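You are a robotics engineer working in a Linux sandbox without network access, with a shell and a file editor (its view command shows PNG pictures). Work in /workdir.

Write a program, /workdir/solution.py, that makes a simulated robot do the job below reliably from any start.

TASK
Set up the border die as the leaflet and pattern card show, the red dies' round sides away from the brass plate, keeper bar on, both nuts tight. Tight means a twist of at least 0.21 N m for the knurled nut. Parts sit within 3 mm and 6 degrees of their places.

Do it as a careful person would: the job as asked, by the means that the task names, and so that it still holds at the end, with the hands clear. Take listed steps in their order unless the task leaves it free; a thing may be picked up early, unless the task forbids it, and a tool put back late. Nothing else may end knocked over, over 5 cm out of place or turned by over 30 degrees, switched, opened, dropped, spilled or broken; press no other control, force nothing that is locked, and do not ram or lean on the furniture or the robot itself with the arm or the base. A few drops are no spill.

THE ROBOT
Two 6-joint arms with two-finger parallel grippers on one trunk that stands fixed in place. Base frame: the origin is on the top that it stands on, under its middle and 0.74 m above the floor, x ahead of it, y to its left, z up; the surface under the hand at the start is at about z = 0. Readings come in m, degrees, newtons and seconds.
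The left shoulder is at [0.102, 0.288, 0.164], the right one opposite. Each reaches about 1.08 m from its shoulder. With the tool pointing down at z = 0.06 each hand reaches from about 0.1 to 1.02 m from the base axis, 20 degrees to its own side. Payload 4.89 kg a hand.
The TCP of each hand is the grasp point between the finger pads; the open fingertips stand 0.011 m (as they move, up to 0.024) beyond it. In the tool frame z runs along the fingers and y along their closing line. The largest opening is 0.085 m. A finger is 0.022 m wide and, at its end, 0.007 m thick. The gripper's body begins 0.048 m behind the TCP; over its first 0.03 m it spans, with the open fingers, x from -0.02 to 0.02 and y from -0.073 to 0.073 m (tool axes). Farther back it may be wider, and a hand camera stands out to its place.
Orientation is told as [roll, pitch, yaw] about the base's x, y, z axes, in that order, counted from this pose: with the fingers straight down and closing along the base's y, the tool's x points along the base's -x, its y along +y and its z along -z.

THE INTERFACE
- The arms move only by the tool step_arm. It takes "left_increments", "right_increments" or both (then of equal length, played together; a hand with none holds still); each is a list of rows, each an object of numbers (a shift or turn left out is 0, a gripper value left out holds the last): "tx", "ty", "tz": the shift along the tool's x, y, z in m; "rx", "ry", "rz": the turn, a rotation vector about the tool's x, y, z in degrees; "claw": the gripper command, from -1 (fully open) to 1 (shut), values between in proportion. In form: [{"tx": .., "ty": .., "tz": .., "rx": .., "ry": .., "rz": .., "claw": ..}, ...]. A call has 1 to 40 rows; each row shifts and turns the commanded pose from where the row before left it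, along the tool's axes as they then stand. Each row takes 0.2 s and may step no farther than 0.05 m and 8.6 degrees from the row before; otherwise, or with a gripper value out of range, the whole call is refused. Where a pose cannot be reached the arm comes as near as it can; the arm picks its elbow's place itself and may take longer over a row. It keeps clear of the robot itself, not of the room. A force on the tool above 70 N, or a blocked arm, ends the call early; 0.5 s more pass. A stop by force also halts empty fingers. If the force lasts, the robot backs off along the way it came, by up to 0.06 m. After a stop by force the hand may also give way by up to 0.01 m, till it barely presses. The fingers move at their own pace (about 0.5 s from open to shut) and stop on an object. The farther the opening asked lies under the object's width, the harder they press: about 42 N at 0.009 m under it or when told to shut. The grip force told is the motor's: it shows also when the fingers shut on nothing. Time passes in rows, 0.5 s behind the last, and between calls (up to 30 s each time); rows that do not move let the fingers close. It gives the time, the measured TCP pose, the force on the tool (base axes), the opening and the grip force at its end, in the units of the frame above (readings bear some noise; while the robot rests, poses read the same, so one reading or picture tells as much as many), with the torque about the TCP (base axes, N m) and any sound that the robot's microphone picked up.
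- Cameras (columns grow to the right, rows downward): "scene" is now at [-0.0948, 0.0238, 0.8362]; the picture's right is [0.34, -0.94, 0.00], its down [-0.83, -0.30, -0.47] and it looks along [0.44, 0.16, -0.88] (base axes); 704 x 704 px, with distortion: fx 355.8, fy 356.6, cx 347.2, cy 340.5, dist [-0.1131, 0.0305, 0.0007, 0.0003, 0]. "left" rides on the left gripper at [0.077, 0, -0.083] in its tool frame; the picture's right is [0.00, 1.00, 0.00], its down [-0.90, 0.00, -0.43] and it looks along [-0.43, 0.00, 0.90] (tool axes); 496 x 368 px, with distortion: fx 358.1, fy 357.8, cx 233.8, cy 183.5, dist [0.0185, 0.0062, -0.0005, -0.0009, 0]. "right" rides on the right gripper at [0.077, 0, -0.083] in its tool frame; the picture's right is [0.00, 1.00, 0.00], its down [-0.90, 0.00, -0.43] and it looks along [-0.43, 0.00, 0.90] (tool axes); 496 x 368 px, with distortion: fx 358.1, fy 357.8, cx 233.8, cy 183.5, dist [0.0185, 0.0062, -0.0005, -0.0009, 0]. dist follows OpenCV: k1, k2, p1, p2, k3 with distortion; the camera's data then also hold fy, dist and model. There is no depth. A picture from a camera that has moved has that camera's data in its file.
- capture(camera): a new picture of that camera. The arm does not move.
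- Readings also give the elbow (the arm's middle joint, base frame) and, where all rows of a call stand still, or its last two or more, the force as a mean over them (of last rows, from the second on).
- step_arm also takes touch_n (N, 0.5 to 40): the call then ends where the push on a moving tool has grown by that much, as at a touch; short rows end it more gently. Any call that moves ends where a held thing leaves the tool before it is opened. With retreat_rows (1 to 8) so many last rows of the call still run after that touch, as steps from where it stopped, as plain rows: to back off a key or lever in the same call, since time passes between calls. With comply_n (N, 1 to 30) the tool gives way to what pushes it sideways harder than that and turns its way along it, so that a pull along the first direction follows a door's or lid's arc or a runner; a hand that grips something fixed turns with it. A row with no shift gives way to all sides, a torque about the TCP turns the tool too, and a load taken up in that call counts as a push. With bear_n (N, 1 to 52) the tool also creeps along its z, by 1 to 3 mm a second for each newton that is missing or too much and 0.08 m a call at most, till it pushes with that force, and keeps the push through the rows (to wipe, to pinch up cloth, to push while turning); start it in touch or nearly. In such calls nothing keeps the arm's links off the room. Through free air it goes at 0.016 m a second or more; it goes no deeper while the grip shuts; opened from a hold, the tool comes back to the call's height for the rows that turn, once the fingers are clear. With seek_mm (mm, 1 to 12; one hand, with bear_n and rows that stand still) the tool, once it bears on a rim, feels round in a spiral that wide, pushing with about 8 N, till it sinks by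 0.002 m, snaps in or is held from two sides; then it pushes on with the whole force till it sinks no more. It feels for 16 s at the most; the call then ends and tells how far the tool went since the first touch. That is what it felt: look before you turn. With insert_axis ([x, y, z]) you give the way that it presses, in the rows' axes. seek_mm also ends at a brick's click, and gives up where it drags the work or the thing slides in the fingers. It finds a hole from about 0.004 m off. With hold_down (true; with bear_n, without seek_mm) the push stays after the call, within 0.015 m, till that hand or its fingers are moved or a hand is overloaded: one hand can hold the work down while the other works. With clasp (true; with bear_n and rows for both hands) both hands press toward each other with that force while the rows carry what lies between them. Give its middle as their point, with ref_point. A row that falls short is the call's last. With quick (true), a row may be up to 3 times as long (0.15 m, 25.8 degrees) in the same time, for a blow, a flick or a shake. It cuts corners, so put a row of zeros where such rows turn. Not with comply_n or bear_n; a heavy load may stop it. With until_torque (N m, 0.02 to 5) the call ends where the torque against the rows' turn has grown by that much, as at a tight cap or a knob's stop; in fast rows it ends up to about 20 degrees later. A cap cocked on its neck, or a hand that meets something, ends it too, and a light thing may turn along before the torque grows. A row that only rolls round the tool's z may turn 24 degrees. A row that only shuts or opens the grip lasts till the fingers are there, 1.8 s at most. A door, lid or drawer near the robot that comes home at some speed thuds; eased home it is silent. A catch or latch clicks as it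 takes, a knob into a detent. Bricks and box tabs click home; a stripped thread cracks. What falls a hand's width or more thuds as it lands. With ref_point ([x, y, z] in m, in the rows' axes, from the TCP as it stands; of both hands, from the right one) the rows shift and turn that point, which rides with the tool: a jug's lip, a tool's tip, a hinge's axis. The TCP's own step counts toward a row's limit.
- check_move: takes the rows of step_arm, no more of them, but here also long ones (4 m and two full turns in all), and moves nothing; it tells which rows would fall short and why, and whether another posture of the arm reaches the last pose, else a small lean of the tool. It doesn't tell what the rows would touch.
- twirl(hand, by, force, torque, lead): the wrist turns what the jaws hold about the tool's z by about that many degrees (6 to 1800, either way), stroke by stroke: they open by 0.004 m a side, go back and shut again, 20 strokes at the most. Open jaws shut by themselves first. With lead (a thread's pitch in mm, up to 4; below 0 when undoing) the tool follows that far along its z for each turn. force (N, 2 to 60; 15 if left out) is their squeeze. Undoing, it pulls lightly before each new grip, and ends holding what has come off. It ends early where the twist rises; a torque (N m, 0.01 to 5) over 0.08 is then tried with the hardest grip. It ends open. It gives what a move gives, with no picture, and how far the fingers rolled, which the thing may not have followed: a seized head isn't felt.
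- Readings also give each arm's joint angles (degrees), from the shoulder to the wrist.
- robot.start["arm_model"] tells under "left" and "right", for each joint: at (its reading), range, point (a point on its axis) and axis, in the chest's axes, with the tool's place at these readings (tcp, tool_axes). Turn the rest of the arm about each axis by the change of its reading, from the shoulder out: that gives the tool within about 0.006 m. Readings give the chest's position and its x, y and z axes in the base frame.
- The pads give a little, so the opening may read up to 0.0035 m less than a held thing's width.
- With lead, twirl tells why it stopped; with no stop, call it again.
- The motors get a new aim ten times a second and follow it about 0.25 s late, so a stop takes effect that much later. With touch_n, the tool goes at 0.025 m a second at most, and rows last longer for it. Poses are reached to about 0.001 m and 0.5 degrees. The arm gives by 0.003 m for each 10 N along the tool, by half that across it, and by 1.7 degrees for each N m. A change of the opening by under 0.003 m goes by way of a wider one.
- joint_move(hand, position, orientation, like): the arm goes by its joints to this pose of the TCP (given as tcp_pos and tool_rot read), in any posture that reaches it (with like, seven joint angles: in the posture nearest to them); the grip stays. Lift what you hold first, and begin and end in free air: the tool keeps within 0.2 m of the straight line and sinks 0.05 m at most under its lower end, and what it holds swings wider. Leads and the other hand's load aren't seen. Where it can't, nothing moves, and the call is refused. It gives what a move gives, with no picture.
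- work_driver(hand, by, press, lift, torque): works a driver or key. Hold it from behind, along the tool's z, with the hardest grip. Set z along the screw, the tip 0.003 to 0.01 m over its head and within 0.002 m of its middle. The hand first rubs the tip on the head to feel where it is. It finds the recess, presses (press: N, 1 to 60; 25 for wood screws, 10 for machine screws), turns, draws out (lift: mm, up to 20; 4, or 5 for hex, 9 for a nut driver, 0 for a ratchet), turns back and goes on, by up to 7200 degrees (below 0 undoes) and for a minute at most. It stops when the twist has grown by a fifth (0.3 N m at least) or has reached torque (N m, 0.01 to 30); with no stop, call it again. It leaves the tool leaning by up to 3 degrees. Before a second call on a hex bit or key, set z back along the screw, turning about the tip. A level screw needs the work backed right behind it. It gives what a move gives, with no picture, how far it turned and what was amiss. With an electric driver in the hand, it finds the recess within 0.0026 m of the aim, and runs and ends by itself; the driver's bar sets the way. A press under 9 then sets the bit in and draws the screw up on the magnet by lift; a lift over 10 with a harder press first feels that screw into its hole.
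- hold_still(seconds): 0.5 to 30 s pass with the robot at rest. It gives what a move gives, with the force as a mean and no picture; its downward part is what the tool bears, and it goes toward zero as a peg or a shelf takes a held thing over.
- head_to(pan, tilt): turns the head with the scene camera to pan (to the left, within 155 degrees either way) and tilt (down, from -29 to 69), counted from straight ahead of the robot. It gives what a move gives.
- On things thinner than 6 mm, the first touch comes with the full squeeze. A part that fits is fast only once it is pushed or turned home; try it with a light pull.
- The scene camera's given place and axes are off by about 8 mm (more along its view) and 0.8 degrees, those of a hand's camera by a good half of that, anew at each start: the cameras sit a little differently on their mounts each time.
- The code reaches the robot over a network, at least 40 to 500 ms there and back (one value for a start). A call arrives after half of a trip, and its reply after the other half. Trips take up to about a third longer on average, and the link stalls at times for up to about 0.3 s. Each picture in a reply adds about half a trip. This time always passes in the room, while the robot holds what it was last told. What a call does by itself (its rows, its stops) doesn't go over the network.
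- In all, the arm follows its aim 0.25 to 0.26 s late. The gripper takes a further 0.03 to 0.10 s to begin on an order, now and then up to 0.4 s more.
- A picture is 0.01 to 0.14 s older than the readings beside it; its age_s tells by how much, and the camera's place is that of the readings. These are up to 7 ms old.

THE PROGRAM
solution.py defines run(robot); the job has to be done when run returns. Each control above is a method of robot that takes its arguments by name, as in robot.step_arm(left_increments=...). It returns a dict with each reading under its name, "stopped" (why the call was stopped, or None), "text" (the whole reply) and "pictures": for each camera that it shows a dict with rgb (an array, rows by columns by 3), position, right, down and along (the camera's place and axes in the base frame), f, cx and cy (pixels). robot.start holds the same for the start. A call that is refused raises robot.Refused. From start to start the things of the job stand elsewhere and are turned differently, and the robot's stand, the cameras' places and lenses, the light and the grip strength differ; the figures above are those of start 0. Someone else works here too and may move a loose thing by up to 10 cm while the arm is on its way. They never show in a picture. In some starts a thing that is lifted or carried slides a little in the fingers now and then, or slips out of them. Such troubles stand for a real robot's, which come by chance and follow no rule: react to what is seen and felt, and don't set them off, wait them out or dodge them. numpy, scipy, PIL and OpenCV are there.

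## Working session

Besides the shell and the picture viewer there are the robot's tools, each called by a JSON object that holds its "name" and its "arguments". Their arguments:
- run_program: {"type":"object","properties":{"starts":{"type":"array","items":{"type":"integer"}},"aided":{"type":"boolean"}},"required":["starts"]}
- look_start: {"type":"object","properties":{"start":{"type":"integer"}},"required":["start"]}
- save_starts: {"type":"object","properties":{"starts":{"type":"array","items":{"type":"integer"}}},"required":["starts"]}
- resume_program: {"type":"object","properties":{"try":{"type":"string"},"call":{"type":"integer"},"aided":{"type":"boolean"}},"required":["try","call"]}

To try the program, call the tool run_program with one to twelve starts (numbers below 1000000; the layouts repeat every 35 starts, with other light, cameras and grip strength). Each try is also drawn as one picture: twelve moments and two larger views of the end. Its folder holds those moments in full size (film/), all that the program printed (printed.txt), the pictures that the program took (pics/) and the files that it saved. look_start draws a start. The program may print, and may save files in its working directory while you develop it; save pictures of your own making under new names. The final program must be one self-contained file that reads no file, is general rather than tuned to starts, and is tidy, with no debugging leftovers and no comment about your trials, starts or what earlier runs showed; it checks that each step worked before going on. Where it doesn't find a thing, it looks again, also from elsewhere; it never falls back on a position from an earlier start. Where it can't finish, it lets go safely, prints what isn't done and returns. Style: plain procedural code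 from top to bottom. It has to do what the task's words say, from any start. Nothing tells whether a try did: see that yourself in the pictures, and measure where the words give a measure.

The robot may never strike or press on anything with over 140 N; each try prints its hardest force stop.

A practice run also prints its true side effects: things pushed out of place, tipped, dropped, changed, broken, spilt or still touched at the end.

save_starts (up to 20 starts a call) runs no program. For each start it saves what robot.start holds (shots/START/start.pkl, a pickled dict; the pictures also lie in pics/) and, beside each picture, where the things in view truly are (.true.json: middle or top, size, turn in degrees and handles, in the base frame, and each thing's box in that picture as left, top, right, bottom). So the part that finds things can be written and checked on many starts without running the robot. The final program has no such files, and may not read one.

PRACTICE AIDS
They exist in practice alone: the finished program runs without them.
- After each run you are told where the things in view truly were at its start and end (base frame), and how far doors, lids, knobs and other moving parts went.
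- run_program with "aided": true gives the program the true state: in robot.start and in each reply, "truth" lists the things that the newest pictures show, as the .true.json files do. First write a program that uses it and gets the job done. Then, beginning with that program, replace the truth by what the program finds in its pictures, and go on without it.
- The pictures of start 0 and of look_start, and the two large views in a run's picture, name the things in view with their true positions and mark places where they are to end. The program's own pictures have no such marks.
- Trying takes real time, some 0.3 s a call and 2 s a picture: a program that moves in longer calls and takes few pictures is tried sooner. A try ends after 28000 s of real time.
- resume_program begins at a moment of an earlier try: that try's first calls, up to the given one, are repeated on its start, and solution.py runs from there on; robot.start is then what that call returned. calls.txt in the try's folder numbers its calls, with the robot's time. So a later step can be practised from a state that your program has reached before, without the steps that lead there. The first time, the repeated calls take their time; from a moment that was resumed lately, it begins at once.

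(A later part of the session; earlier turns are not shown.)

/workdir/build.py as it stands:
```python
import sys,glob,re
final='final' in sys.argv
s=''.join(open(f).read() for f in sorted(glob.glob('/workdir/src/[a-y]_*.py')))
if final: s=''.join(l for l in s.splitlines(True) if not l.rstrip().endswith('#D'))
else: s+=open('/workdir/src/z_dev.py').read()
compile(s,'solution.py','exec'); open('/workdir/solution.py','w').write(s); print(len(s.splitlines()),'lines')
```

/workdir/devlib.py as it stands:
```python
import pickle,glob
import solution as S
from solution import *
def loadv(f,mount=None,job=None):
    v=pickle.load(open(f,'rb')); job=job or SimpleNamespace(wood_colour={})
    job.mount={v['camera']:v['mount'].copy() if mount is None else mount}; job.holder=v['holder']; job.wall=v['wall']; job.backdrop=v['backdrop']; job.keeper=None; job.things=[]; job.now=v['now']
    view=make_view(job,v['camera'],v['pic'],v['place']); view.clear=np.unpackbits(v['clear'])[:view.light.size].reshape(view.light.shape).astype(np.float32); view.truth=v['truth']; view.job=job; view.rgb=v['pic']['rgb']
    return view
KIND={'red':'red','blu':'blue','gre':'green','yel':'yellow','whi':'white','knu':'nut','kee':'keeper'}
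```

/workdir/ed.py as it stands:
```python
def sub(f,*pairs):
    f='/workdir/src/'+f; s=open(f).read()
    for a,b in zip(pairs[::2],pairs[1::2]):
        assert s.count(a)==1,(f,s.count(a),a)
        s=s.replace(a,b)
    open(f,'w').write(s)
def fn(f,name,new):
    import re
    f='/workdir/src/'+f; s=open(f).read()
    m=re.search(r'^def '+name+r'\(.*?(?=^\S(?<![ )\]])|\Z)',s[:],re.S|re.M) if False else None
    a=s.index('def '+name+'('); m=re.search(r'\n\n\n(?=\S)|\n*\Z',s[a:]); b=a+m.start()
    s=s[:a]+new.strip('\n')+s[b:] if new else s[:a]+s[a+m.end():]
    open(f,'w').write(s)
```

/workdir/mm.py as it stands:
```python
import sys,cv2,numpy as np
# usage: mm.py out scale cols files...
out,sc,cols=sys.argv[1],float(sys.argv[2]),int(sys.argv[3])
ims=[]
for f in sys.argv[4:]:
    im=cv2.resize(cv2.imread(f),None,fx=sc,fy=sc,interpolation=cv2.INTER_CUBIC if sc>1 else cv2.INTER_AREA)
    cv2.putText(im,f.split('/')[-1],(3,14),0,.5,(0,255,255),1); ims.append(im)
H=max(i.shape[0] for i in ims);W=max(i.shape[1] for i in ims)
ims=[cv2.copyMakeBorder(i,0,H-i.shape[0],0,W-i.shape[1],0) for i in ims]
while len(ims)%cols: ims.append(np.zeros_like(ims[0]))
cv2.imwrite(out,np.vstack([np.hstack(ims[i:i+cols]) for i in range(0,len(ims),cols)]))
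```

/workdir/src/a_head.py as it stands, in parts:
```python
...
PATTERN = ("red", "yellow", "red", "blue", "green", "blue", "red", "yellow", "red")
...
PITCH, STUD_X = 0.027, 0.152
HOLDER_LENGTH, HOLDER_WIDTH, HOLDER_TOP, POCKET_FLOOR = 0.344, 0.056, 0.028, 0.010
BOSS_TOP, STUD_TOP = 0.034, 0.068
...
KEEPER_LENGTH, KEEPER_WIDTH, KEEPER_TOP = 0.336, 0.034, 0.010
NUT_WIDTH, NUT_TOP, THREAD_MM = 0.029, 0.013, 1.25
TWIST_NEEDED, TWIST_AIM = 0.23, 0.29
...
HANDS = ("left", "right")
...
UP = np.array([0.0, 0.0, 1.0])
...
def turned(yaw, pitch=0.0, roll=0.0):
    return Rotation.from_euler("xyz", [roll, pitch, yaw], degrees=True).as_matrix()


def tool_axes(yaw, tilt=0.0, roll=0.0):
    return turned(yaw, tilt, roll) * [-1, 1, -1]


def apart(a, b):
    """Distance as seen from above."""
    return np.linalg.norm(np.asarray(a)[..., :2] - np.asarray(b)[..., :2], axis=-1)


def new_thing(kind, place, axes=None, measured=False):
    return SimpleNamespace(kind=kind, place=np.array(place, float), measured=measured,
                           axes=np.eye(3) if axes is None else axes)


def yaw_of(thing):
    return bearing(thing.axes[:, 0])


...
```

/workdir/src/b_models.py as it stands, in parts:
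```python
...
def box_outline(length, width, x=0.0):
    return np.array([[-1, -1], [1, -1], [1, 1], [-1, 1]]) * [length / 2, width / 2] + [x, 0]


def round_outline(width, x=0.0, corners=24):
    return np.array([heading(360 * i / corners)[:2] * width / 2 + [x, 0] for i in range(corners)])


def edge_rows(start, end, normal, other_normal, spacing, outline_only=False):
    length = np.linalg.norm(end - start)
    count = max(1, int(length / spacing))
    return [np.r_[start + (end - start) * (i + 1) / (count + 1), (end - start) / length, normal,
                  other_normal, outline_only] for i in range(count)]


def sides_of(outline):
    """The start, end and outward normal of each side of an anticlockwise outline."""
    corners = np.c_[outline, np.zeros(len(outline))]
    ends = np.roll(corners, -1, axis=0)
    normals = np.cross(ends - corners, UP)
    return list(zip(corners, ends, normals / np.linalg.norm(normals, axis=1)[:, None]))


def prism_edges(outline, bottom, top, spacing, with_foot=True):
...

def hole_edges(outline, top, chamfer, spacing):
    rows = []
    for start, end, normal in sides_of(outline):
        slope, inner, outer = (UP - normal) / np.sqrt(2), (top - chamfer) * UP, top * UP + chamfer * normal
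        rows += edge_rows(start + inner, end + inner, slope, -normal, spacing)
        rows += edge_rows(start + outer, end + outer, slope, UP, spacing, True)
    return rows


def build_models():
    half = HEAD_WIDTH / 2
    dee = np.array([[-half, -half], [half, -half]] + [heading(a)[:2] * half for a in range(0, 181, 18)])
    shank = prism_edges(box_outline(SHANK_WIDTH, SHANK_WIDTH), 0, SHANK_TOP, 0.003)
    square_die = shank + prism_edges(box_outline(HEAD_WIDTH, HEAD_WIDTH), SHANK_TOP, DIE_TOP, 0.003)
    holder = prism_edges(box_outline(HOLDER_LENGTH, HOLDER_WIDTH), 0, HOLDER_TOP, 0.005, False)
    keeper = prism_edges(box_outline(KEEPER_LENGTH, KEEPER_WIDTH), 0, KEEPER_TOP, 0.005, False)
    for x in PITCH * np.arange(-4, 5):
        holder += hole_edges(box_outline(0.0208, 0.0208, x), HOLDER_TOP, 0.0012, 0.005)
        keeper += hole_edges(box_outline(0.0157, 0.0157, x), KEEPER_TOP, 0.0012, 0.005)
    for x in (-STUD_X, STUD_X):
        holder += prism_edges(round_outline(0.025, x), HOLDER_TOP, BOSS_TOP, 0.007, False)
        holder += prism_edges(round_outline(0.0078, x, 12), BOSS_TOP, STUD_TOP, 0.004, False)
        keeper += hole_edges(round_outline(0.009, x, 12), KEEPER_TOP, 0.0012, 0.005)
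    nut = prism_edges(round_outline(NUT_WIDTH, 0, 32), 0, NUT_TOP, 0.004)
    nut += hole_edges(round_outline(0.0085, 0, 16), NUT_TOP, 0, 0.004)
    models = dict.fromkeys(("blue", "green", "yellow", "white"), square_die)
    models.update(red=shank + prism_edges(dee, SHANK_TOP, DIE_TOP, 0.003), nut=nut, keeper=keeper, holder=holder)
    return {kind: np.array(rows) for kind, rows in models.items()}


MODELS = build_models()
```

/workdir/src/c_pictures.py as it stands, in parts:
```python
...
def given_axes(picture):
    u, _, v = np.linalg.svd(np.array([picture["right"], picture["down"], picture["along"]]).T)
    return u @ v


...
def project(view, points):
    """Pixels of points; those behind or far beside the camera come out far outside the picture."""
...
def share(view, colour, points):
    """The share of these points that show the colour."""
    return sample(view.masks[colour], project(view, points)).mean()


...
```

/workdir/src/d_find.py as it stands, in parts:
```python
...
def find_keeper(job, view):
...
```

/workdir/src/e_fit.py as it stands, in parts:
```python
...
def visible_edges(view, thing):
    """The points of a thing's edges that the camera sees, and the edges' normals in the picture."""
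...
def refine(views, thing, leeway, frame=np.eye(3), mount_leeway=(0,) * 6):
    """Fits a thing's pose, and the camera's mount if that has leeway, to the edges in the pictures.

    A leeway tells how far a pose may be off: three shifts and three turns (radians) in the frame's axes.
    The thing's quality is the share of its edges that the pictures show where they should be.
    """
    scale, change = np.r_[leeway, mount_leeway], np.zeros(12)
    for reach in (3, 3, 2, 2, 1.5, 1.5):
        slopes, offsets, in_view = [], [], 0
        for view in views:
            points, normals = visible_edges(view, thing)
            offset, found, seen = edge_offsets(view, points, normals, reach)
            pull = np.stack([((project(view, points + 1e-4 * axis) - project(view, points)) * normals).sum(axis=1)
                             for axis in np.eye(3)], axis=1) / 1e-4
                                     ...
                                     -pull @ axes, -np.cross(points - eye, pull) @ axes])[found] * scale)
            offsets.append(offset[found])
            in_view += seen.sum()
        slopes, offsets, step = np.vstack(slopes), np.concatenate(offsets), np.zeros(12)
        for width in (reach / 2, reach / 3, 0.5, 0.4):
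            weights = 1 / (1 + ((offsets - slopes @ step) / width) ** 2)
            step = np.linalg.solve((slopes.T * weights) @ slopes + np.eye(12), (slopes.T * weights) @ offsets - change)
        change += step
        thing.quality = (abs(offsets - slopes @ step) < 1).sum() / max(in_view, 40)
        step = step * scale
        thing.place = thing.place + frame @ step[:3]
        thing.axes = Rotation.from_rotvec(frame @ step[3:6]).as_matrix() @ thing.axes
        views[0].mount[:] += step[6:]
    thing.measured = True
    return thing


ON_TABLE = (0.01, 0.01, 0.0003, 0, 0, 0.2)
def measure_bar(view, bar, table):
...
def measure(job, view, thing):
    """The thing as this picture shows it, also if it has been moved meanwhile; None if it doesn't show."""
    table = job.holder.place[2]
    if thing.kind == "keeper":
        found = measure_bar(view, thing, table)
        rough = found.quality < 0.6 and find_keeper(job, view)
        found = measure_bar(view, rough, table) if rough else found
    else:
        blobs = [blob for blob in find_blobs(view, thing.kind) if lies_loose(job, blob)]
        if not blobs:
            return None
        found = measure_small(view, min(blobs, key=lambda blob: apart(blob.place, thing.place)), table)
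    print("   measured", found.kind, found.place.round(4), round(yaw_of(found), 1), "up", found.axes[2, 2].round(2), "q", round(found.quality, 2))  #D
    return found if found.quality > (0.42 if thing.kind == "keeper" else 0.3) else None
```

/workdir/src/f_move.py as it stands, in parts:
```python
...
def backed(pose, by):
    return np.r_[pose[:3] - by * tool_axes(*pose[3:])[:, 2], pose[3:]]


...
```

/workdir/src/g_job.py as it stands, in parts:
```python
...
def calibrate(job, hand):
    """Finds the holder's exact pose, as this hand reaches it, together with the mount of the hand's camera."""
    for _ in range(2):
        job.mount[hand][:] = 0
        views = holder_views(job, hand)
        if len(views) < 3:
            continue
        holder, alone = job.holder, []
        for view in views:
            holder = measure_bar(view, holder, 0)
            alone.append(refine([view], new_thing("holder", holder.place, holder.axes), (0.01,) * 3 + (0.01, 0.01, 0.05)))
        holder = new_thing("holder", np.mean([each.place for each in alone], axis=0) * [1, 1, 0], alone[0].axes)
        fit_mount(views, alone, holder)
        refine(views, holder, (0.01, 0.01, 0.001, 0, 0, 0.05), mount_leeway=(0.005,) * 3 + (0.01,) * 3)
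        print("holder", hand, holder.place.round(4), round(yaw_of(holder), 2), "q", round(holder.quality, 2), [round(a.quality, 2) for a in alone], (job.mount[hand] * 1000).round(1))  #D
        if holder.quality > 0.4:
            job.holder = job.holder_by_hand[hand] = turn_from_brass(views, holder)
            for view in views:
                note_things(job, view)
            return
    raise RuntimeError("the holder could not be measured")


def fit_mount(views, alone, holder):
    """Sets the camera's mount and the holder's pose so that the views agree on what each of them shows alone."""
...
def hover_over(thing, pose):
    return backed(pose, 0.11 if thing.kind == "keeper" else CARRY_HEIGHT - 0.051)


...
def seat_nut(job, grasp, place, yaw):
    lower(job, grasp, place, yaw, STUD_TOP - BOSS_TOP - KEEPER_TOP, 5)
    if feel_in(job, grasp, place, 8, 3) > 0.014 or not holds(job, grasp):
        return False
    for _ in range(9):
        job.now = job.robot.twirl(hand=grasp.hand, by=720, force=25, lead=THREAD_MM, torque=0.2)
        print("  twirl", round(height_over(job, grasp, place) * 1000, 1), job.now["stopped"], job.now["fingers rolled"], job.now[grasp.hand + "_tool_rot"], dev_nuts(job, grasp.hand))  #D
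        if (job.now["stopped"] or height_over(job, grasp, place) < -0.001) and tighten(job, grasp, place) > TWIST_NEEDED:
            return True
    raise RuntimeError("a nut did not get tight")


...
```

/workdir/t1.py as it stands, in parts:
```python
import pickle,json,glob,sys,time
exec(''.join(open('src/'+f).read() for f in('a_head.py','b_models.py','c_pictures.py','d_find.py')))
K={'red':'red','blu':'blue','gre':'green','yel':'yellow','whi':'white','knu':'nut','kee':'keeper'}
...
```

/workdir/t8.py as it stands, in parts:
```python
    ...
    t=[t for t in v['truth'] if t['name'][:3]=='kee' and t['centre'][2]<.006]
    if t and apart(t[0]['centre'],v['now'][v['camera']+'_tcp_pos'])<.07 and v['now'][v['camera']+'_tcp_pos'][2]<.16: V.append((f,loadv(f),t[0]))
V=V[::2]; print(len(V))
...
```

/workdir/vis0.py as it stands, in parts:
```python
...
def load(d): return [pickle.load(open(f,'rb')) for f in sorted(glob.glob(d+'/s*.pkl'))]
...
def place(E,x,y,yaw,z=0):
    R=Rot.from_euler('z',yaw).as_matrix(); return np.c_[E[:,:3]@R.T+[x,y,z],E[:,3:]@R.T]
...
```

```bash
cd /workdir && python - <<'EOF'
from ed import *
sub('b_models.py','''def hole_edges(outline, top, chamfer, spacing):
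    rows = []
    for start, end, normal in sides_of(outline):
        slope, inner, outer = (UP - normal) / np.sqrt(2), (top - chamfer) * UP, top * UP + chamfer * normal
        rows += edge_rows(start + inner, end + inner, slope, -normal, spacing)
        rows += edge_rows(start + outer, end + outer, slope, UP, spacing, True)
    return rows
''','''def hole_edges(outline, top, spacing):
    return [row for start, end, normal in sides_of(outline)
            for row in edge_rows(start + top * UP, end + top * UP, UP, -normal, spacing)]
''','''hole_edges(box_outline(0.0208, 0.0208, x), HOLDER_TOP, 0.0012, 0.005)''','''hole_edges(box_outline(0.0208, 0.0208, x), HOLDER_TOP - 0.0012, 0.005)''',
'hole_edges(box_outline(0.0157, 0.0157, x), KEEPER_TOP, 0.0012, 0.005)','hole_edges(box_outline(0.0182, 0.0182, x), KEEPER_TOP, 0.004)',
'hole_edges(round_outline(0.009, x, 12), KEEPER_TOP, 0.0012, 0.005)','hole_edges(round_outline(0.0114, x, 12), KEEPER_TOP, 0.004)',
'NUT_TOP, 0, 0.004)','NUT_TOP, 0.004)')
EOF
grep -h "^holder\|^rough" runs/01[38]*/dev.txt | cut -c1-140; python - <<'EOF'
import cv2,glob
for r,n in (('018_start2',19),('018_start3',19)):
    import pickle
    fs=sorted(glob.glob('/workdir/runs/%s/v*.pkl'%r))[:3]
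    for i in (0,1): cv2.imwrite('/workdir/v/%s_%d.png'%(r[-6:],i),pickle.load(open(fs[i],'rb'))['pic']['rgb'][:,:,::-1])
EOF
python mm.py v/a.png 1.2 2 v/start2_0.png v/start2_1.png v/start3_0.png v/start3_1.png
```

```text
holder left [ 0.3248  0.     -0.0008] -90.02 q 0.55 [0.61, 0.61, 0.54, 0.45, 0.62, 0.65] [ 1.9  0.5  0.8  1.  -2.7 -2.4]
holder right [ 0.3249 -0.     -0.0006] -90.02 q 0.64 [0.64, 0.63, 0.7, 0.56, 0.64, 0.71] [-1.5  3.2  5.   2.8 -1.4 -7.2]
rough [ 0.3264 -0.0018  0.    ] 0.81 wall -0.724 keeper [ 0.46  -0.049  0.   ] [('nut', [0.227, -0.171]), ('white', [0.241, -0.172]), ('blue
holder left [0.2748 0.1501 0.0004] -89.99 q 0.6 [0.54, 0.64, 0.66, 0.58, 0.6, 0.7] [ 3.9  1.2 -2.2 -4.   4.5 -7.5]
holder right [ 0.2748  0.15   -0.0002] -90.0 q 0.6 [0.58, 0.72, 0.75, 0.57, 0.64, 0.73] [ -2.9   3.    6.8 -14.4  -5.1   4.3]
rough [0.2841 0.1569 0.0001] 0.67 wall -0.5800000000000001 keeper [0.185 0.166 0.   ] [('yellow', [0.463, -0.004]), ('blue', [0.408, 0.133])
holder left [ 0.3247  0.0499 -0.0015] -90.02 q 0.49 [0.5, 0.35, 0.44, 0.46, 0.27, 0.36] [ 2.4  2.  -5.3  8.5  1.   2.3]
holder right [ 0.3249  0.05   -0.0005] -90.0 q 0.59 [0.5, 0.41, 0.46, 0.6, 0.46, 0.69] [ 1.4 -1.4 -7.5  2.4  0.3  3.5]
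rough [ 0.3248  0.0525 -0.    ] 0.78 wall -0.66 keeper [0.195 0.034 0.   ] [('yellow', [0.427, -0.144]), ('red', [0.4, -0.051]), ('red', [0.
holder left [ 0.3249 -0.0502  0.    ] -90.07 q 0.72 [0.61, 0.75, 0.6, 0.69, 0.68, 0.48] [ 0.1  5.3 -3.8  0.8 -0.8 -0.6]
holder right [ 0.3249 -0.05    0.    ] -89.98 q 0.71 [0.67, 0.74, 0.74, 0.69, 0.7, 0.78] [ 0.1 -3.9 -0.   5.8 -1.4 -9.4]
rough [ 0.3384 -0.0458  0.0001] 0.7 wall -0.784 keeper [ 0.223 -0.075  0.   ] [('red', [0.396, -0.242]), ('green', [0.262, 0.142]), ('red', 
holder left [ 0.325   0.0002 -0.0001] -89.97 q 0.64 [0.6, 0.56, 0.76, 0.51, 0.6, 0.72] [ 2.1 -3.1 -3.7  2.  -3.3 -5.5]
holder right [ 0.3249  0.0003 -0.0006] -89.97 q 0.6 [0.6, 0.61, 0.61, 0.59, 0.56, 0.68] [ 1.7  3.6  1.9 -2.5 -2.9 -0.1]
rough [0.3217 0.0144 0.0001] 0.84 wall -0.704 keeper [ 0.223 -0.045  0.   ] [('red', [0.441, -0.101]), ('nut', [0.436, -0.04]), ('red', [0.2
```

View /workdir/v/a.png

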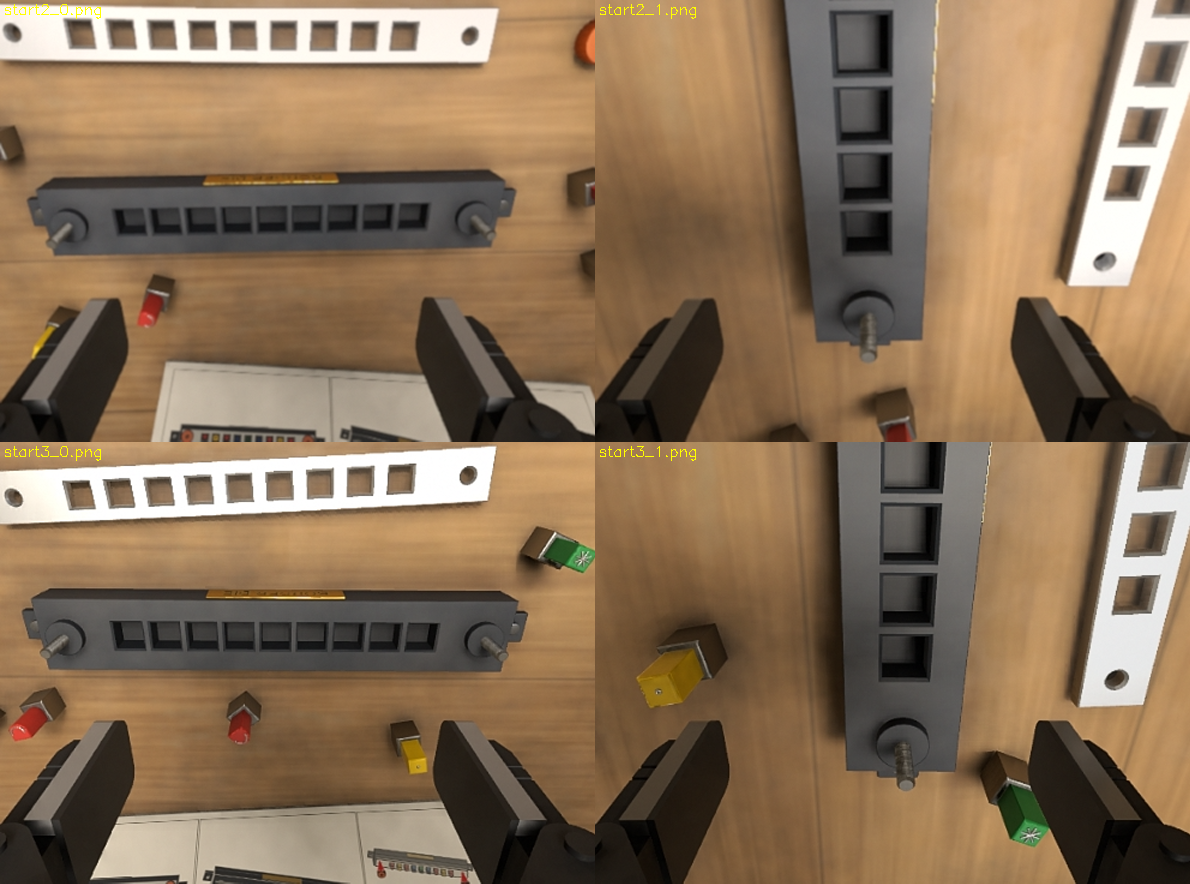

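```bash
cd /workdir && cat > t9.py <<'EOF'
import sys,io,contextlib
from devlib import *
cv2.setNumThreads(1)
def holder_model(mode):
    h=prism_edges(box_outline(HOLDER_LENGTH,HOLDER_WIDTH),0,HOLDER_TOP,.005,False)
    for x in PITCH*np.arange(-4,5):
        if mode in('inner','both'): h+=hole_edges(box_outline(.0208,.0208,x),HOLDER_TOP-.0012,.005)
        if mode=='outer': h+=hole_edges(box_outline(.0232,.0232,x),HOLDER_TOP,.005)
        if mode=='mid': h+=hole_edges(box_outline(.022,.022,x),HOLDER_TOP-.0006,.005)
        if mode=='both':
            for s,e,n in sides_of(box_outline(.0208,.0208,x)):
                o=HOLDER_TOP*UP+.0012*n; h+=edge_rows(s+o,e+o,(UP-n)/2**.5,UP,.005,True)
    for x in(-STUD_X,STUD_X):
        h+=prism_edges(round_outline(.025,x),HOLDER_TOP,BOSS_TOP,.007,False)+prism_edges(round_outline(.0078,x,12),BOSS_TOP,STUD_TOP,.004,False)
    MODELS['holder']=np.array(h)
def one(a):
    d,hand=a
    fs=[f for f in sorted(glob.glob(d+'/v*.pkl')) if pickle.load(open(f,'rb'))['camera']==hand]
    cal=[f for f in fs if not pickle.load(open(f,'rb'))['mount'].any()]; rest=[f for f in fs if f not in cal]
    if len(rest)<4: return None
    mount=np.zeros(6); job=SimpleNamespace(wood_colour={}); views=[loadv(f,mount,job) for f in cal]; rough=pickle.load(open(cal[0],'rb'))['holder']
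    obs=[]
    for f in rest:
        v=loadv(f,mount,job); tcp=v.job.now[hand+'_tcp_pos']
        for t in v.truth:
            k=KIND.get(t['name'][:3]); c=np.array(t['centre'])
            if k in PATTERN and abs(c[2]-.025)<.001 and apart(c,tcp)<.01 and .12<tcp[2]<.15: obs.append((v,k,t))
    res={}
    for mode in('both','inner','mid','outer'):
      holder_model(mode)
      for zl in(.001,0):
        mount[:]=0; holder,alone=rough,[]
        for view in views:
            holder=measure_bar(view,holder,0); alone.append(refine([view],new_thing('holder',holder.place,holder.axes),(.01,)*3+(.01,.01,.05)))
        holder=new_thing('holder',np.mean([e.place for e in alone],axis=0)*[1,1,0],alone[0].axes); fit_mount(views,alone,holder)
        refine(views,holder,(.01,.01,zl,0,0,.05),mount_leeway=(.005,)*3+(.01,)*3)
        E=[]
        for v,k,t in obs:
            m=refine([v],new_thing(k,np.r_[t['centre'][:2],holder.place[2]],turned(t['yaw'])),ON_TABLE)
            E.append((m.place-t['centre'])*[1,1,0]@tool_axes(v.job.now[hand+'_tool_rot'][2]) if 0 else ((m.place-t['centre'])*[1,1,0])@v.given_axes[:,0:1].ravel()*np.array([0,1,0])+((m.place-t['centre'])*[1,1,0])@np.cross(v.given_axes[:,0],UP)*np.array([1,0,0]))
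        res[mode,zl]=(holder.quality,holder.place[2]*1000,np.mean(E,axis=0)[0]*1000 if E else np.nan)
    return res
from multiprocessing import Pool
with Pool(2) as p: R=[r for r in p.map(one,[(d,h) for d in sorted(glob.glob('runs/01[38]*')) for h in HANDS]) if r]
for k in R[0]: print(k,'q',np.round([r[k][0] for r in R],2),'z',np.round([r[k][1] for r in R],1),'dx',np.round([r[k][2] for r in R],1))
EOF
python build.py; time python t9.py
```

```text
1361 lines
('both', 0.001) q [0.55 0.63 0.61 0.6  0.49 0.53 0.23 0.7  0.65 0.58] z [-0.8 -0.8  0.4 -0.5 -1.5 -0.4 -2.  -0.  -0.1 -0.6] dx [ 0.2 -0.   0.1  0.2  0.9  0.9  0.3  0.2  0.1  0.3]
('both', 0) q [0.54 0.6  0.6  0.59 0.48 0.52 0.21 0.7  0.63 0.57] z [0. 0. 0. 0. 0. 0. 0. 0. 0. 0.] dx [ 0.2 -0.1  0.1 -0.2  0.9  0.9  0.2  0.2  0.1  0.3]
('inner', 0.001) q [0.54 0.64 0.6  0.61 0.39 0.49 0.73 0.7  0.64 0.58] z [-0.8 -0.7  0.3 -0.5 -0.8 -0.   0.  -0.  -0.1 -0.6] dx [ 0.2 -0.   0.1  0.3  0.7  1.1  0.3  0.2  0.1  0.4]
('inner', 0) q [0.54 0.61 0.6  0.6  0.41 0.46 0.73 0.7  0.63 0.56] z [0. 0. 0. 0. 0. 0. 0. 0. 0. 0.] dx [ 0.1 -0.1  0.1 -0.1  0.5  1.3  0.2  0.2  0.   0.2]
('mid', 0.001) q [0.49 0.57 0.52 0.54 0.51 0.55 0.59 0.63 0.57 0.55] z [-0.9 -0.9 -0.  -0.7 -1.3 -0.9 -1.6 -0.5 -0.3 -1.2] dx [ 0.3  0.1  0.2  0.2  0.7  0.5  1.5  0.5 -0.   0.7]
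('mid', 0) q [0.48 0.55 0.51 0.52 0.47 0.54 0.59 0.62 0.57 0.53] z [0. 0. 0. 0. 0. 0. 0. 0. 0. 0.] dx [ 0.1 -0.2  0.2  0.1  0.5  0.4  0.7  0.1 -0.1  0.4]
('outer', 0.001) q [0.55 0.64 0.66 0.68 0.65 0.67 0.75 0.75 0.69 0.64] z [-0.4 -0.4  0.5  0.  -0.7 -0.1  0.   0.  -0.2 -0.6] dx [-0.  -0.3 -0.1 -0.3  0.2 -0.   0.2  0.  -0.1  0.2]
('outer', 0) q [0.55 0.65 0.65 0.7  0.63 0.67 0.74 0.75 0.68 0.65] z [0. 0. 0. 0. 0. 0. 0. 0. 0. 0.] dx [-0.1 -0.3 -0.1 -0.3  0.  -0.   0.2  0.1 -0.1 -0.1]
real	1m34.247s
user	2m19.459s
sys	0m17.976s
```

```bash
cd /workdir && python - <<'EOF'
from ed import *
sub('b_models.py','hole_edges(box_outline(0.0208, 0.0208, x), HOLDER_TOP - 0.0012, 0.005)','hole_edges(box_outline(0.0232, 0.0232, x), HOLDER_TOP, 0.005)')
sub('a_head.py','NUT_WIDTH, NUT_TOP, THREAD_MM = 0.029,','NUT_WIDTH, NUT_TOP, THREAD_MM = 0.0286,')
sub('g_job.py','refine(views, holder, (0.01, 0.01, 0.001, 0, 0, 0.05),','refine(views, holder, (0.01, 0.01, 0.0001, 0, 0, 0.05),',
 'return backed(pose, 0.11 if thing.kind == "keeper"','return backed(pose, 0.15 if thing.kind == "keeper"')
sub('e_fit.py','''        thing.quality = (abs(offsets - slopes @ step) < 1).sum() / max(in_view, 40)
''','''        thing.support = (abs(offsets - slopes @ step) < 1).sum()
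        thing.quality = thing.support / max(in_view, 40)
''','''    The thing's quality is the share of its edges that the pictures show where they should be.
''','''    The thing's support is the number of edge points that show where they should, its quality their share.
''','''        found = measure_bar(view, thing, table)
        rough = found.quality < 0.6 and find_keeper(job, view)
        found = measure_bar(view, rough, table) if rough else found
''','''        fits = [measure_bar(view, rough, table) for rough in (thing, find_keeper(job, view)) if rough]
        found = max(fits, key=lambda fit: fit.support * (apart(fit.place, job.holder.place) > 0.02))
''','(0.42 if thing.kind == "keeper" else 0.3)','(0.4 if thing.kind == "keeper" else 0.3)')
EOF
python build.py
```

```text
1361 lines
```

{"name": "run_program", "arguments": {"starts": [0,5,7,9,16,18,24,27], "aided": true}}

```text
start 0: the program ran to its end; ended at 981 s after 635 calls; force stops 0; side effects: none; picture: runs/019_start0/film.png
truly, at the start (base frame, m): red scale die middle [0.1, 0.058, 0.025], turned 103.0 degrees; yellow dot die middle [0.462, -0.008, 0.025], turned -42.0 degrees; red scale die middle [0.235, 0.213, 0.025], turned -81.0 degrees; blue ring die middle [0.341, 0.046, 0.025], turned 18.0 degrees; green star die middle [0.245, 0.392, 0.025], turned -126.0 degrees; blue ring die middle [0.41, 0.133, 0.025], turned 100.0 degrees; red scale die middle [0.204, -0.138, 0.025], turned -9.0 degrees; yellow dot die middle [0.322, 0.405, 0.025], turned -94.0 degrees; red scale die middle [0.23, -0.184, 0.025], turned -171.0 degrees; keeper bar middle [0.185, 0.259, 0.005], turned 91.0 degrees; knurled nut middle [0.335, 0.455, 0.007], turned 136.0 degrees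; knurled nut middle [0.244, -0.247, 0.007], turned -17.0 degrees; die leaflet middle [0.584, 0.248, 0.133], turned -80.0 degrees; pattern card middle [0.495, -0.268, 0.05], turned -97.0 degrees; white line die middle [0.27, -0.17, 0.025], turned -96.0 degrees
truly, at the end (base frame, m): red scale die middle [0.275, 0.042, 0.035], turned -90.0 degrees; yellow dot die middle [0.275, 0.231, 0.035], turned -90.0 degrees; red scale die middle [0.275, 0.258, 0.035], turned -90.0 degrees; blue ring die middle [0.275, 0.177, 0.035], turned 90.0 degrees; green star die middle [0.275, 0.15, 0.035], turned 180.0 degrees; blue ring die middle [0.275, 0.123, 0.035], turned 90.0 degrees; red scale die middle [0.275, 0.204, 0.035], turned -90.0 degrees; yellow dot die middle [0.275, 0.069, 0.035], turned -90.0 degrees; red scale die middle [0.275, 0.096, 0.035], turned -90.0 degrees; keeper bar middle [0.276, 0.15, 0.039], turned 90.0 degrees; knurled nut middle [0.275, 0.302, 0.051], turned 116.0 degrees; knurled nut middle [0.275, -0.002, 0.051], turned -43.0 degrees
calls 635 cpu 22 []

start 5: the program ran to its end; ended at 430 s after 335 calls; force stops 0; side effects: none; picture: runs/019_start5/film.png
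truly, at the start (base frame, m): red scale die middle [0.405, -0.082, 0.025], turned 70.0 degrees; red scale die middle [0.404, -0.171, 0.025], turned -152.0 degrees; blue ring die middle [0.219, 0.292, 0.025], turned 144.0 degrees; green star die middle [0.164, 0.327, 0.025], turned -71.0 degrees; blue ring die middle [0.265, -0.395, 0.025], turned 73.0 degrees; red scale die middle [0.247, -0.216, 0.025], turned 9.0 degrees; yellow dot die middle [0.44, 0.211, 0.025], turned 66.0 degrees; red scale die middle [0.331, -0.514, 0.025], turned 4.0 degrees; keeper bar middle [0.19, -0.228, 0.005], turned -86.0 degrees; knurled nut middle [0.246, -0.016, 0.007], turned 4.0 degrees; knurled nut middle [0.462, -0.449, 0.007], turned 41.0 degrees; die leaflet middle [0.599, 0.012, 0.133], turned -93.0 degrees; white line die middle [0.32, -0.42, 0.025], turned -96.0 degrees; pattern card middle [0.611, -0.509, 0.05], turned -86.0 degrees
truly, at the end (base frame, m): red scale die middle [0.405, -0.082, 0.025], turned 70.0 degrees; yellow dot die middle [0.241, -0.543, 0.025], turned 72.0 degrees; red scale die middle [0.404, -0.171, 0.025], turned -152.0 degrees; blue ring die middle [0.325, -0.127, 0.035], turned 180.0 degrees; green star die middle [0.325, -0.1, 0.035], turned -90.0 degrees; blue ring die middle [0.325, -0.073, 0.035], turned 90.0 degrees; red scale die middle [0.247, -0.216, 0.025], turned 9.0 degrees; yellow dot die middle [0.325, -0.019, 0.035], turned 0.0 degrees; red scale die middle [0.331, -0.514, 0.025], turned 4.0 degrees; keeper bar middle [0.19, -0.228, 0.005], turned -86.0 degrees; knurled nut middle [0.246, -0.016, 0.007], turned 4.0 degrees; knurled nut middle [0.462, -0.449, 0.007], turned 41.0 degrees
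calls 335 cpu 20 ['Stopped, as the yellow die for pocket 8 was not found. Not done: yellow die for pocket 8, ']

start 7: the program ran to its end; ended at 1284 s after 773 calls; force stops 0; side effects: none; picture: runs/019_start7/film.png
truly, at the start (base frame, m): red scale die middle [0.334, 0.207, 0.025], turned 13.0 degrees; red scale die middle [0.1, -0.276, 0.025], turned -62.0 degrees; blue ring die middle [0.402, -0.156, 0.025], turned -97.0 degrees; green star die middle [0.069, 0.058, 0.025], turned -131.0 degrees; red scale die middle [0.276, -0.203, 0.025], turned 57.0 degrees; yellow dot die middle [0.314, 0.051, 0.025], turned 36.0 degrees; red scale die middle [0.455, -0.403, 0.025], turned 1.0 degrees; keeper bar middle [0.222, -0.239, 0.005], turned -89.0 degrees; knurled nut middle [0.443, -0.091, 0.007], turned 176.0 degrees; knurled nut middle [0.449, -0.47, 0.007], turned -88.0 degrees; pattern card middle [0.632, -0.601, 0.05], turned -65.0 degrees; die leaflet middle [0.631, -0.199, 0.133], turned -79.0 degrees
truly, at the end (base frame, m): red scale die middle [0.325, -0.092, 0.035], turned -90.0 degrees; yellow dot die middle [0.325, -0.281, 0.035], turned -90.0 degrees; red scale die middle [0.325, -0.308, 0.035], turned -90.0 degrees; blue ring die middle [0.325, -0.173, 0.035], turned 180.0 degrees; green star die middle [0.325, -0.2, 0.035], turned -90.0 degrees; blue ring die middle [0.325, -0.227, 0.035], turned -90.0 degrees; red scale die middle [0.325, -0.146, 0.035], turned -90.0 degrees; yellow dot die middle [0.325, -0.119, 0.035], turned 90.0 degrees; red scale die middle [0.325, -0.254, 0.035], turned -90.0 degrees; keeper bar middle [0.325, -0.2, 0.039], turned -90.0 degrees; knurled nut middle [0.325, -0.048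, 0.051], turned 163.0 degrees; knurled nut middle [0.325, -0.352, 0.051], turned -62.0 degrees
calls 773 cpu 24 []

start 9: the program ran to its end; ended at 91 s after 68 calls; force stops 0; side effects: none; picture: runs/019_start9/film.png
truly, at the start (base frame, m): red scale die middle [0.207, 0.27, 0.025], turned 7.0 degrees; red scale die middle [0.291, -0.369, 0.025], turned 159.0 degrees; blue ring die middle [0.476, 0.153, 0.025], turned -103.0 degrees; green star die middle [0.216, 0.383, 0.025], turned -155.0 degrees; red scale die middle [0.379, -0.309, 0.025], turned -74.0 degrees; yellow dot die middle [0.416, 0.039, 0.025], turned -20.0 degrees; red scale die middle [0.206, -0.418, 0.025], turned 32.0 degrees; keeper bar middle [0.214, -0.158, 0.005], turned -102.0 degrees; knurled nut middle [0.05, 0.112, 0.007], turned -47.0 degrees; knurled nut middle [0.438, -0.245, 0.007], turned 50.0 degrees; die leaflet middle [0.641, -0.114, 0.133], turned -95.0 degrees; white line die middle [0.32, -0.42, 0.025], turned -96.0 degrees; pattern card middle [0.581, -0.531, 0.05], turned -108.0 degrees; white line die middle [0.255, 0.22, 0.025], turned 7.0 degrees
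truly, at the end (base frame, m): red scale die middle [0.207, 0.27, 0.025], turned 7.0 degrees; red scale die middle [0.291, -0.369, 0.025], turned 159.0 degrees; blue ring die middle [0.476, 0.153, 0.025], turned -103.0 degrees; green star die middle [0.216, 0.383, 0.025], turned -155.0 degrees; blue ring die middle [0.198, -0.534, 0.025], turned -77.0 degrees; red scale die middle [0.379, -0.309, 0.025], turned -74.0 degrees; yellow dot die middle [0.416, 0.039, 0.025], turned -20.0 degrees; red scale die middle [0.206, -0.418, 0.025], turned 32.0 degrees; keeper bar middle [0.214, -0.158, 0.005], turned -102.0 degrees; knurled nut middle [0.05, 0.112, 0.007], turned -47.0 degrees; knurled nut middle [0.438, -0.245, 0.007], turned 50.0 degrees
calls 68 cpu 8 ['Stopped, as the holder could not be measured. Not done: green die for pocket 5, blue die f']

start 16: the program ran to its end; ended at 336 s after 296 calls; force stops 0; side effects: none; picture: runs/019_start16/film.png
truly, at the start (base frame, m): red scale die middle [0.137, 0.309, 0.025], turned -45.0 degrees; yellow dot die middle [0.4, 0.054, 0.025], turned -50.0 degrees; red scale die middle [0.206, -0.284, 0.025], turned 105.0 degrees; blue ring die middle [0.379, 0.35, 0.025], turned -178.0 degrees; green star die middle [0.332, 0.374, 0.025], turned -149.0 degrees; blue ring die middle [0.328, -0.365, 0.025], turned 56.0 degrees; red scale die middle [0.361, -0.267, 0.025], turned 109.0 degrees; yellow dot die middle [0.068, 0.184, 0.025], turned -144.0 degrees; red scale die middle [0.075, -0.107, 0.025], turned -27.0 degrees; keeper bar middle [0.199, 0.071, 0.005], turned -96.0 degrees; knurled nut middle [0.059, 0.306, 0.007], turned 107.0 degrees; knurled nut middle [0.396, 0.1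, 0.007], turned -85.0 degrees; die leaflet middle [0.619, 0.146, 0.133], turned -95.0 degrees; pattern card middle [0.651, -0.307, 0.05], turned -65.0 degrees; white line die middle [0.32, -0.22, 0.025], turned -96.0 degrees
truly, at the end (base frame, m): red scale die middle [0.137, 0.309, 0.025], turned -45.0 degrees; yellow dot die middle [0.325, 0.181, 0.035], turned -90.0 degrees; red scale die middle [0.206, -0.284, 0.025], turned 105.0 degrees; blue ring die middle [0.325, 0.127, 0.035], turned -180.0 degrees; green star die middle [0.325, 0.1, 0.035], turned -90.0 degrees; blue ring die middle [0.325, 0.073, 0.035], turned 0.0 degrees; red scale die middle [0.361, -0.267, 0.025], turned 109.0 degrees; yellow dot die middle [0.068, 0.184, 0.025], turned -145.0 degrees; red scale die middle [0.075, -0.107, 0.025], turned -27.0 degrees; keeper bar middle [0.199, 0.071, 0.005], turned -96.0 degrees; knurled nut middle [0.059, 0.306, 0.007], turned 107.0 degrees; knurled nut middle [0.396, 0.1, 0.007], turned -85.0 degrees
calls 296 cpu 15 ['Stopped, as the yellow die for pocket 8 could not be put in. Not done: yellow die for pock']

start 18: the program ran to its end; ended at 64 s after 48 calls; force stops 0; side effects: none; picture: runs/019_start18/film.png
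truly, at the start (base frame, m): red scale die middle [0.417, 0.124, 0.025], turned -161.0 degrees; yellow dot die middle [0.284, -0.223, 0.025], turned -101.0 degrees; red scale die middle [0.329, -0.29, 0.025], turned -111.0 degrees; blue ring die middle [0.19, 0.181, 0.025], turned -81.0 degrees; green star die middle [0.333, 0.287, 0.025], turned 95.0 degrees; blue ring die middle [0.379, -0.3, 0.025], turned 9.0 degrees; red scale die middle [0.138, -0.09, 0.025], turned -19.0 degrees; yellow dot die middle [0.457, 0.078, 0.025], turned 75.0 degrees; red scale die middle [0.061, -0.082, 0.025], turned -93.0 degrees; keeper bar middle [0.221, -0.019, 0.005], turned -85.0 degrees; knurled nut middle [0.08, -0.029, 0.007], turned 148.0 degrees; knurled nut middle [0.263, -0.288, 0.007], turned -74.0 degrees; die leaflet middle [0.607, -0.047, 0.133], turned -97.0 degrees; white line die middle [0.32, -0.37, 0.025], turned -96.0 degrees; pattern card middle [0.587, -0.481, 0.05], turned -74.0 degrees
truly, at the end (base frame, m): red scale die middle [0.417, 0.124, 0.025], turned -161.0 degrees; yellow dot die middle [0.284, -0.223, 0.025], turned -101.0 degrees; red scale die middle [0.329, -0.29, 0.025], turned -111.0 degrees; blue ring die middle [0.19, 0.181, 0.025], turned -81.0 degrees; green star die middle [0.333, 0.287, 0.025], turned 95.0 degrees; blue ring die middle [0.379, -0.3, 0.025], turned 9.0 degrees; red scale die middle [0.138, -0.09, 0.025], turned -19.0 degrees; yellow dot die middle [0.457, 0.078, 0.025], turned 75.0 degrees; red scale die middle [0.061, -0.082, 0.025], turned -93.0 degrees; keeper bar middle [0.221, -0.019, 0.005], turned -85.0 degrees; knurled nut middle [0.08, -0.029, 0.007], turned 148.0 degrees; knurled nut middle [0.263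, -0.288, 0.007], turned -74.0 degrees
calls 48 cpu 6 ['Stopped, as the holder could not be measured. Not done: green die for pocket 5, blue die f']

start 24: the program ran to its end; ended at 281 s after 260 calls; force stops 0; side effects: none; picture: runs/019_start24/film.png
truly, at the start (base frame, m): red scale die middle [0.466, 0.473, 0.025], turned -51.0 degrees; yellow dot die middle [0.17, 0.046, 0.025], turned 15.0 degrees; red scale die middle [0.15, 0.006, 0.025], turned 117.0 degrees; blue ring die middle [0.29, 0.522, 0.025], turned -106.0 degrees; green star die middle [0.132, 0.121, 0.025], turned 171.0 degrees; blue ring die middle [0.124, -0.301, 0.025], turned -19.0 degrees; red scale die middle [0.043, -0.129, 0.025], turned -139.0 degrees; yellow dot die middle [0.322, 0.396, 0.025], turned 80.0 degrees; red scale die middle [0.173, -0.38, 0.025], turned 6.0 degrees; keeper bar middle [0.249, 0.115, 0.005], turned -88.0 degrees; knurled nut middle [0.408, 0.289, 0.007], turned -65.0 degrees; knurled nut middle [0.349, -0.312, 0.007], turned -69.0 degrees; die leaflet middle [0.602, 0.182, 0.133], turned -76.0 degrees; white line die middle [0.255, 0.42, 0.025], turned 7.0 degrees; white line die middle [0.32, -0.22, 0.025], turned -96.0 degrees
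truly, at the end (base frame, m): red scale die middle [0.466, 0.473, 0.025], turned -51.0 degrees; yellow dot die middle [0.17, 0.046, 0.025], turned 15.0 degrees; red scale die middle [0.15, 0.006, 0.025], turned 117.0 degrees; blue ring die middle [0.309, 0.304, 0.025], turned -147.0 degrees; green star die middle [0.325, 0.1, 0.035], turned 90.0 degrees; blue ring die middle [0.325, 0.127, 0.035], turned 0.0 degrees; red scale die middle [0.043, -0.129, 0.025], turned -139.0 degrees; yellow dot die middle [0.322, 0.396, 0.025], turned 80.0 degrees; red scale die middle [0.173, -0.38, 0.025], turned 6.0 degrees; keeper bar middle [0.249, 0.115, 0.005], turned -88.0 degrees; knurled nut middle [0.408, 0.289, 0.007], turned -65.0 degrees; knurled nut middle [0.349, -0.312, 0.007], turned -69.0 degrees
calls 260 cpu 21 ['Stopped, as the blue die for pocket 6 was not found. Not done: blue die for pocket 6, yell']

start 27: the program ran to its end; ended at 1452 s after 976 calls; force stops 0; side effects: none; picture: runs/019_start27/film.png
truly, at the start (base frame, m): red scale die middle [0.041, 0.092, 0.025], turned 38.0 degrees; yellow dot die middle [0.105, -0.164, 0.025], turned 8.0 degrees; red scale die middle [0.207, -0.17, 0.025], turned 142.0 degrees; blue ring die middle [0.032, 0.249, 0.025], turned 133.0 degrees; green star die middle [0.292, 0.208, 0.025], turned -109.0 degrees; blue ring die middle [0.038, -0.179, 0.025], turned -150.0 degrees; red scale die middle [0.387, -0.15, 0.025], turned -152.0 degrees; yellow dot die middle [0.291, 0.108, 0.025], turned 169.0 degrees; red scale die middle [0.068, -0.247, 0.025], turned 68.0 degrees; keeper bar middle [0.107, 0.077, 0.005], turned -93.0 degrees; knurled nut middle [-0.042, 0.342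, 0.007], turned 173.0 degrees; knurled nut middle [0.277, -0.024, 0.007], turned 22.0 degrees; die leaflet middle [0.456, 0.161, 0.133], turned -81.0 degrees; white line die middle [0.22, -0.27, 0.025], turned -96.0 degrees
truly, at the end (base frame, m): red scale die middle [0.225, 0.104, 0.035], turned -90.0 degrees; yellow dot die middle [0.225, -0.031, 0.035], turned 90.0 degrees; red scale die middle [0.225, -0.004, 0.035], turned -90.0 degrees; blue ring die middle [0.225, 0.077, 0.035], turned -180.0 degrees; green star die middle [0.225, 0.05, 0.035], turned -180.0 degrees; blue ring die middle [0.225, 0.023, 0.035], turned -90.0 degrees; red scale die middle [0.225, 0.158, 0.035], turned -90.0 degrees; yellow dot die middle [0.225, 0.131, 0.035], turned 180.0 degrees; red scale die middle [0.225, -0.058, 0.035], turned -90.0 degrees; keeper bar middle [0.225, 0.049, 0.039], turned -90.0 degrees; knurled nut middle [0.225, -0.102, 0.051], turned -120.0 degrees; knurled nut middle [0.225, 0.202, 0.051], turned 1.0 degrees
calls 976 cpu 24 []
```

```bash
cd /workdir; python st.py 019 | grep -v "!! call.*twist\|== nut" | cut -c1-120 | head -90
```

```text
##### 019_start0 grip ['41.9'] holderq ['0.64', '0.69'] plans 45 took 15 felt 2
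== blue die for pocket 6 112.8
  !! call 121 stopped in row 12 (left hand): the held thing left the tool; the commanded pose is now the measured one
  recover stopped in row 12 (left hand): the held thing left the tool; the commanded pose is now the measured one 0.0
== red die for pocket 3 221.0
   true slide [-1.1  0.1 10.5] tilt 1
  tighten 0.01 0.338 steps 9 41.8 0.0279 [(0.051, 116.0)]
  tighten 0.008 0.352 steps 19 41.6 0.0279 [(0.051, -43.0)]
##### 019_start16 grip ['26.5'] holderq ['0.68', '0.63'] plans 25 took 8 felt 1
== yellow die for pocket 8 187.1
Stopped, as the yellow die for pocket 8 could not be put in. Not done: yellow die for pocket 8, red die for pocket 3, re
##### 019_start18 grip [] holderq ['0.25', '0.32'] plans 0 took 0 felt 0
Stopped, as the holder could not be measured. Not done: green die for pocket 5, blue die for pocket 4, blue die for pock
##### 019_start24 grip ['29.6'] holderq ['0.72', '0.76'] plans 14 took 4 felt 0
== blue die for pocket 4 88.5
  !! call 93 stopped in row 12 (left hand): the held thing left the tool; the commanded pose is now the measured one
  recover stopped in row 12 (left hand): the held thing left the tool; the commanded pose is now the measured one 0.0003
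search blue
== blue die for pocket 6 214.6
search blue
Stopped, as the blue die for pocket 6 was not found. Not done: blue die for pocket 6, yellow die for pocket 2, yellow di
##### 019_start27 grip ['20.7'] holderq ['0.72', '0.73'] plans 51 took 18 felt 4
== keeper bar 512.9
   true slide [-1.1  0.   0.7] tilt 9
  tighten 0.012 0.24 steps 54 20.7 0.0292 [(0.051, 1.0)]
search nut
  tighten -0.01 0.272 steps 54 20.8 0.029 [(0.051, -120.0)]
##### 019_start5 grip ['39.8'] holderq ['0.6 ', '0.57'] plans 34 took 5 felt 0
== green die for pocket 5 70.9
   measured green [ 0.1635  0.3264 -0.    ] 19.0 up 1.0 q 0.28
   measured green [ 0.1642  0.3267 -0.    ] 17.7 up 1.0 q 0.38
== yellow die for pocket 8 282.2
   measured yellow [ 0.2415 -0.5424  0.    ] 72.4 up 1.0 q 0.31
search yellow
search yellow
Stopped, as the yellow die for pocket 8 was not found. Not done: yellow die for pocket 8, red die for pocket 3, red die 
##### 019_start7 grip ['33.4'] holderq ['0.65', '0.66'] plans 51 took 17 felt 2
== red die for pocket 1 442.4
   measured red [ 0.5855 -0.5283  0.0098] 83.2 up 0.0 q 0.2
== red die for pocket 9 489.9
search red
  recover None 0.0
  tighten 0.014 0.332 steps 25 33.5 0.0278 [(0.051, 163.0)]
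  tighten -0.006 0.32 steps 22 33.1 0.0279 [(0.051, -62.0)]
##### 019_start9 grip [] holderq ['0.73', '0.18', '0.12'] plans 0 took 0 felt 0
Stopped, as the holder could not be measured. Not done: green die for pocket 5, blue die for pocket 4, blue die for pock
```

```bash
cd /workdir; grep -h "^holder\|^rough" runs/019_start{18,9}/dev.txt | cut -c1-140; cat > t10.py <<'EOF'
import sys
from devlib import *
d,hand=sys.argv[1:3]
fs=[f for f in sorted(glob.glob(d+'/v*.pkl')) if pickle.load(open(f,'rb'))['camera']==hand][:6]
mount=np.zeros(6); job=SimpleNamespace(wood_colour={}); views=[loadv(f,mount,job) for f in fs]; holder=pickle.load(open(fs[0],'rb'))['holder']; print(holder.place,yaw_of(holder))
ims=[]
for view in views:
    holder=measure_bar(view,holder,0); q=holder.quality; a=refine([view],new_thing('holder',holder.place,holder.axes),(.01,)*3+(.01,.01,.05)); print(holder.place.round(4),round(yaw_of(holder),1),round(q,2),a.place.round(4),round(a.quality,2))
    im=view.rgb[:,:,::-1].copy()
    for u in project(view,visible_edges(view,a)[0]): cv2.circle(im,tuple(int(x) for x in u+.5),1,(0,255,0),-1)
    ims.append(im)
while len(ims)<6: ims.append(0*ims[0])
cv2.imwrite('v/a.png',cv2.resize(np.vstack([np.hstack(ims[:3]),np.hstack(ims[3:])]),None,fx=.85,fy=.85,interpolation=cv2.INTER_AREA))
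EOF
python t10.py runs/019_start9 right;  python t10.py runs/019_start18 left
```

```text
holder left [ 0.3267 -0.041   0.    ] -88.62 q 0.25 [0.5, 0.46, 0.43, 0.75, 0.4, 0.48] [-11.3  26.6  -3.8  55.2  45.8 -13.7]
holder left [ 0.3251 -0.0444 -0.    ] -89.92 q 0.32 [0.46, 0.47, 0.41, 0.74, 0.39, 0.36] [-5.5 15.2 -5.8 44.4 15.5  6.7]
holder left [ 0.3248 -0.1     0.0001] -89.99 q 0.73 [0.69, 0.71, 0.68, 0.8, 0.59, 0.63] [ 5.  -1.7  4.7 -1.7  2.6  6.8]
holder right [ 0.3254 -0.1005 -0.    ] -89.69 q 0.18 [0.42, 0.34, 0.32, 0.67, 0.3, 0.29] [-1.4 24.5 -2.3 51.7  3.9  1. ]
holder right [ 0.3256 -0.1093 -0.    ] -87.9 q 0.12 [0.4, 0.42, 0.32, 0.4, 0.26, 0.42] [-18.7  39.2   2.7  70.6 111.5  13.2]
[ 0.32481277 -0.09998071  0.00006882] -89.98900643438728
[ 0.3248 -0.1023 -0.    ] -90.0 0.25 [ 0.3271 -0.1022 -0.0061] 0.42
[ 0.3253 -0.1038 -0.    ] -89.9 0.34 [ 0.3249 -0.1029 -0.0026] 0.34
[ 0.3254 -0.1566  0.    ] -89.8 0.32 [ 0.3253 -0.1567 -0.0002] 0.32
[ 0.3245 -0.0989 -0.0001] -89.4 0.32 [ 0.3243 -0.0994 -0.011 ] 0.67
[ 0.3261 -0.0961 -0.0001] -89.4 0.3 [ 0.3264 -0.0962 -0.0008] 0.3
[ 0.3278 -0.1021 -0.0001] -89.5 0.34 [ 0.3278 -0.1023 -0.0003] 0.29
[ 0.33204983 -0.05818119  0.00002496] -89.0548467920186
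[ 0.3256 -0.0429 -0.0003] -90.0 0.38 [ 0.3279 -0.0447 -0.0052] 0.5
[ 0.3241 -0.0517 -0.0003] -89.5 0.32 [ 0.3227 -0.0483 -0.0075] 0.46
[ 0.3221 -0.0504 -0.0001] -89.0 0.27 [ 0.3223 -0.0483 -0.0045] 0.43
[ 0.3262 -0.0488 -0.    ] -90.3 0.36 [ 0.3257 -0.0478 -0.0112] 0.75
[ 0.3298 -0.0474 -0.    ] -90.5 0.37 [ 0.33   -0.0472  0.0007] 0.4
[ 0.3281  0.0081 -0.    ] -90.6 0.25 [ 0.3276  0.0038 -0.0055] 0.48
```

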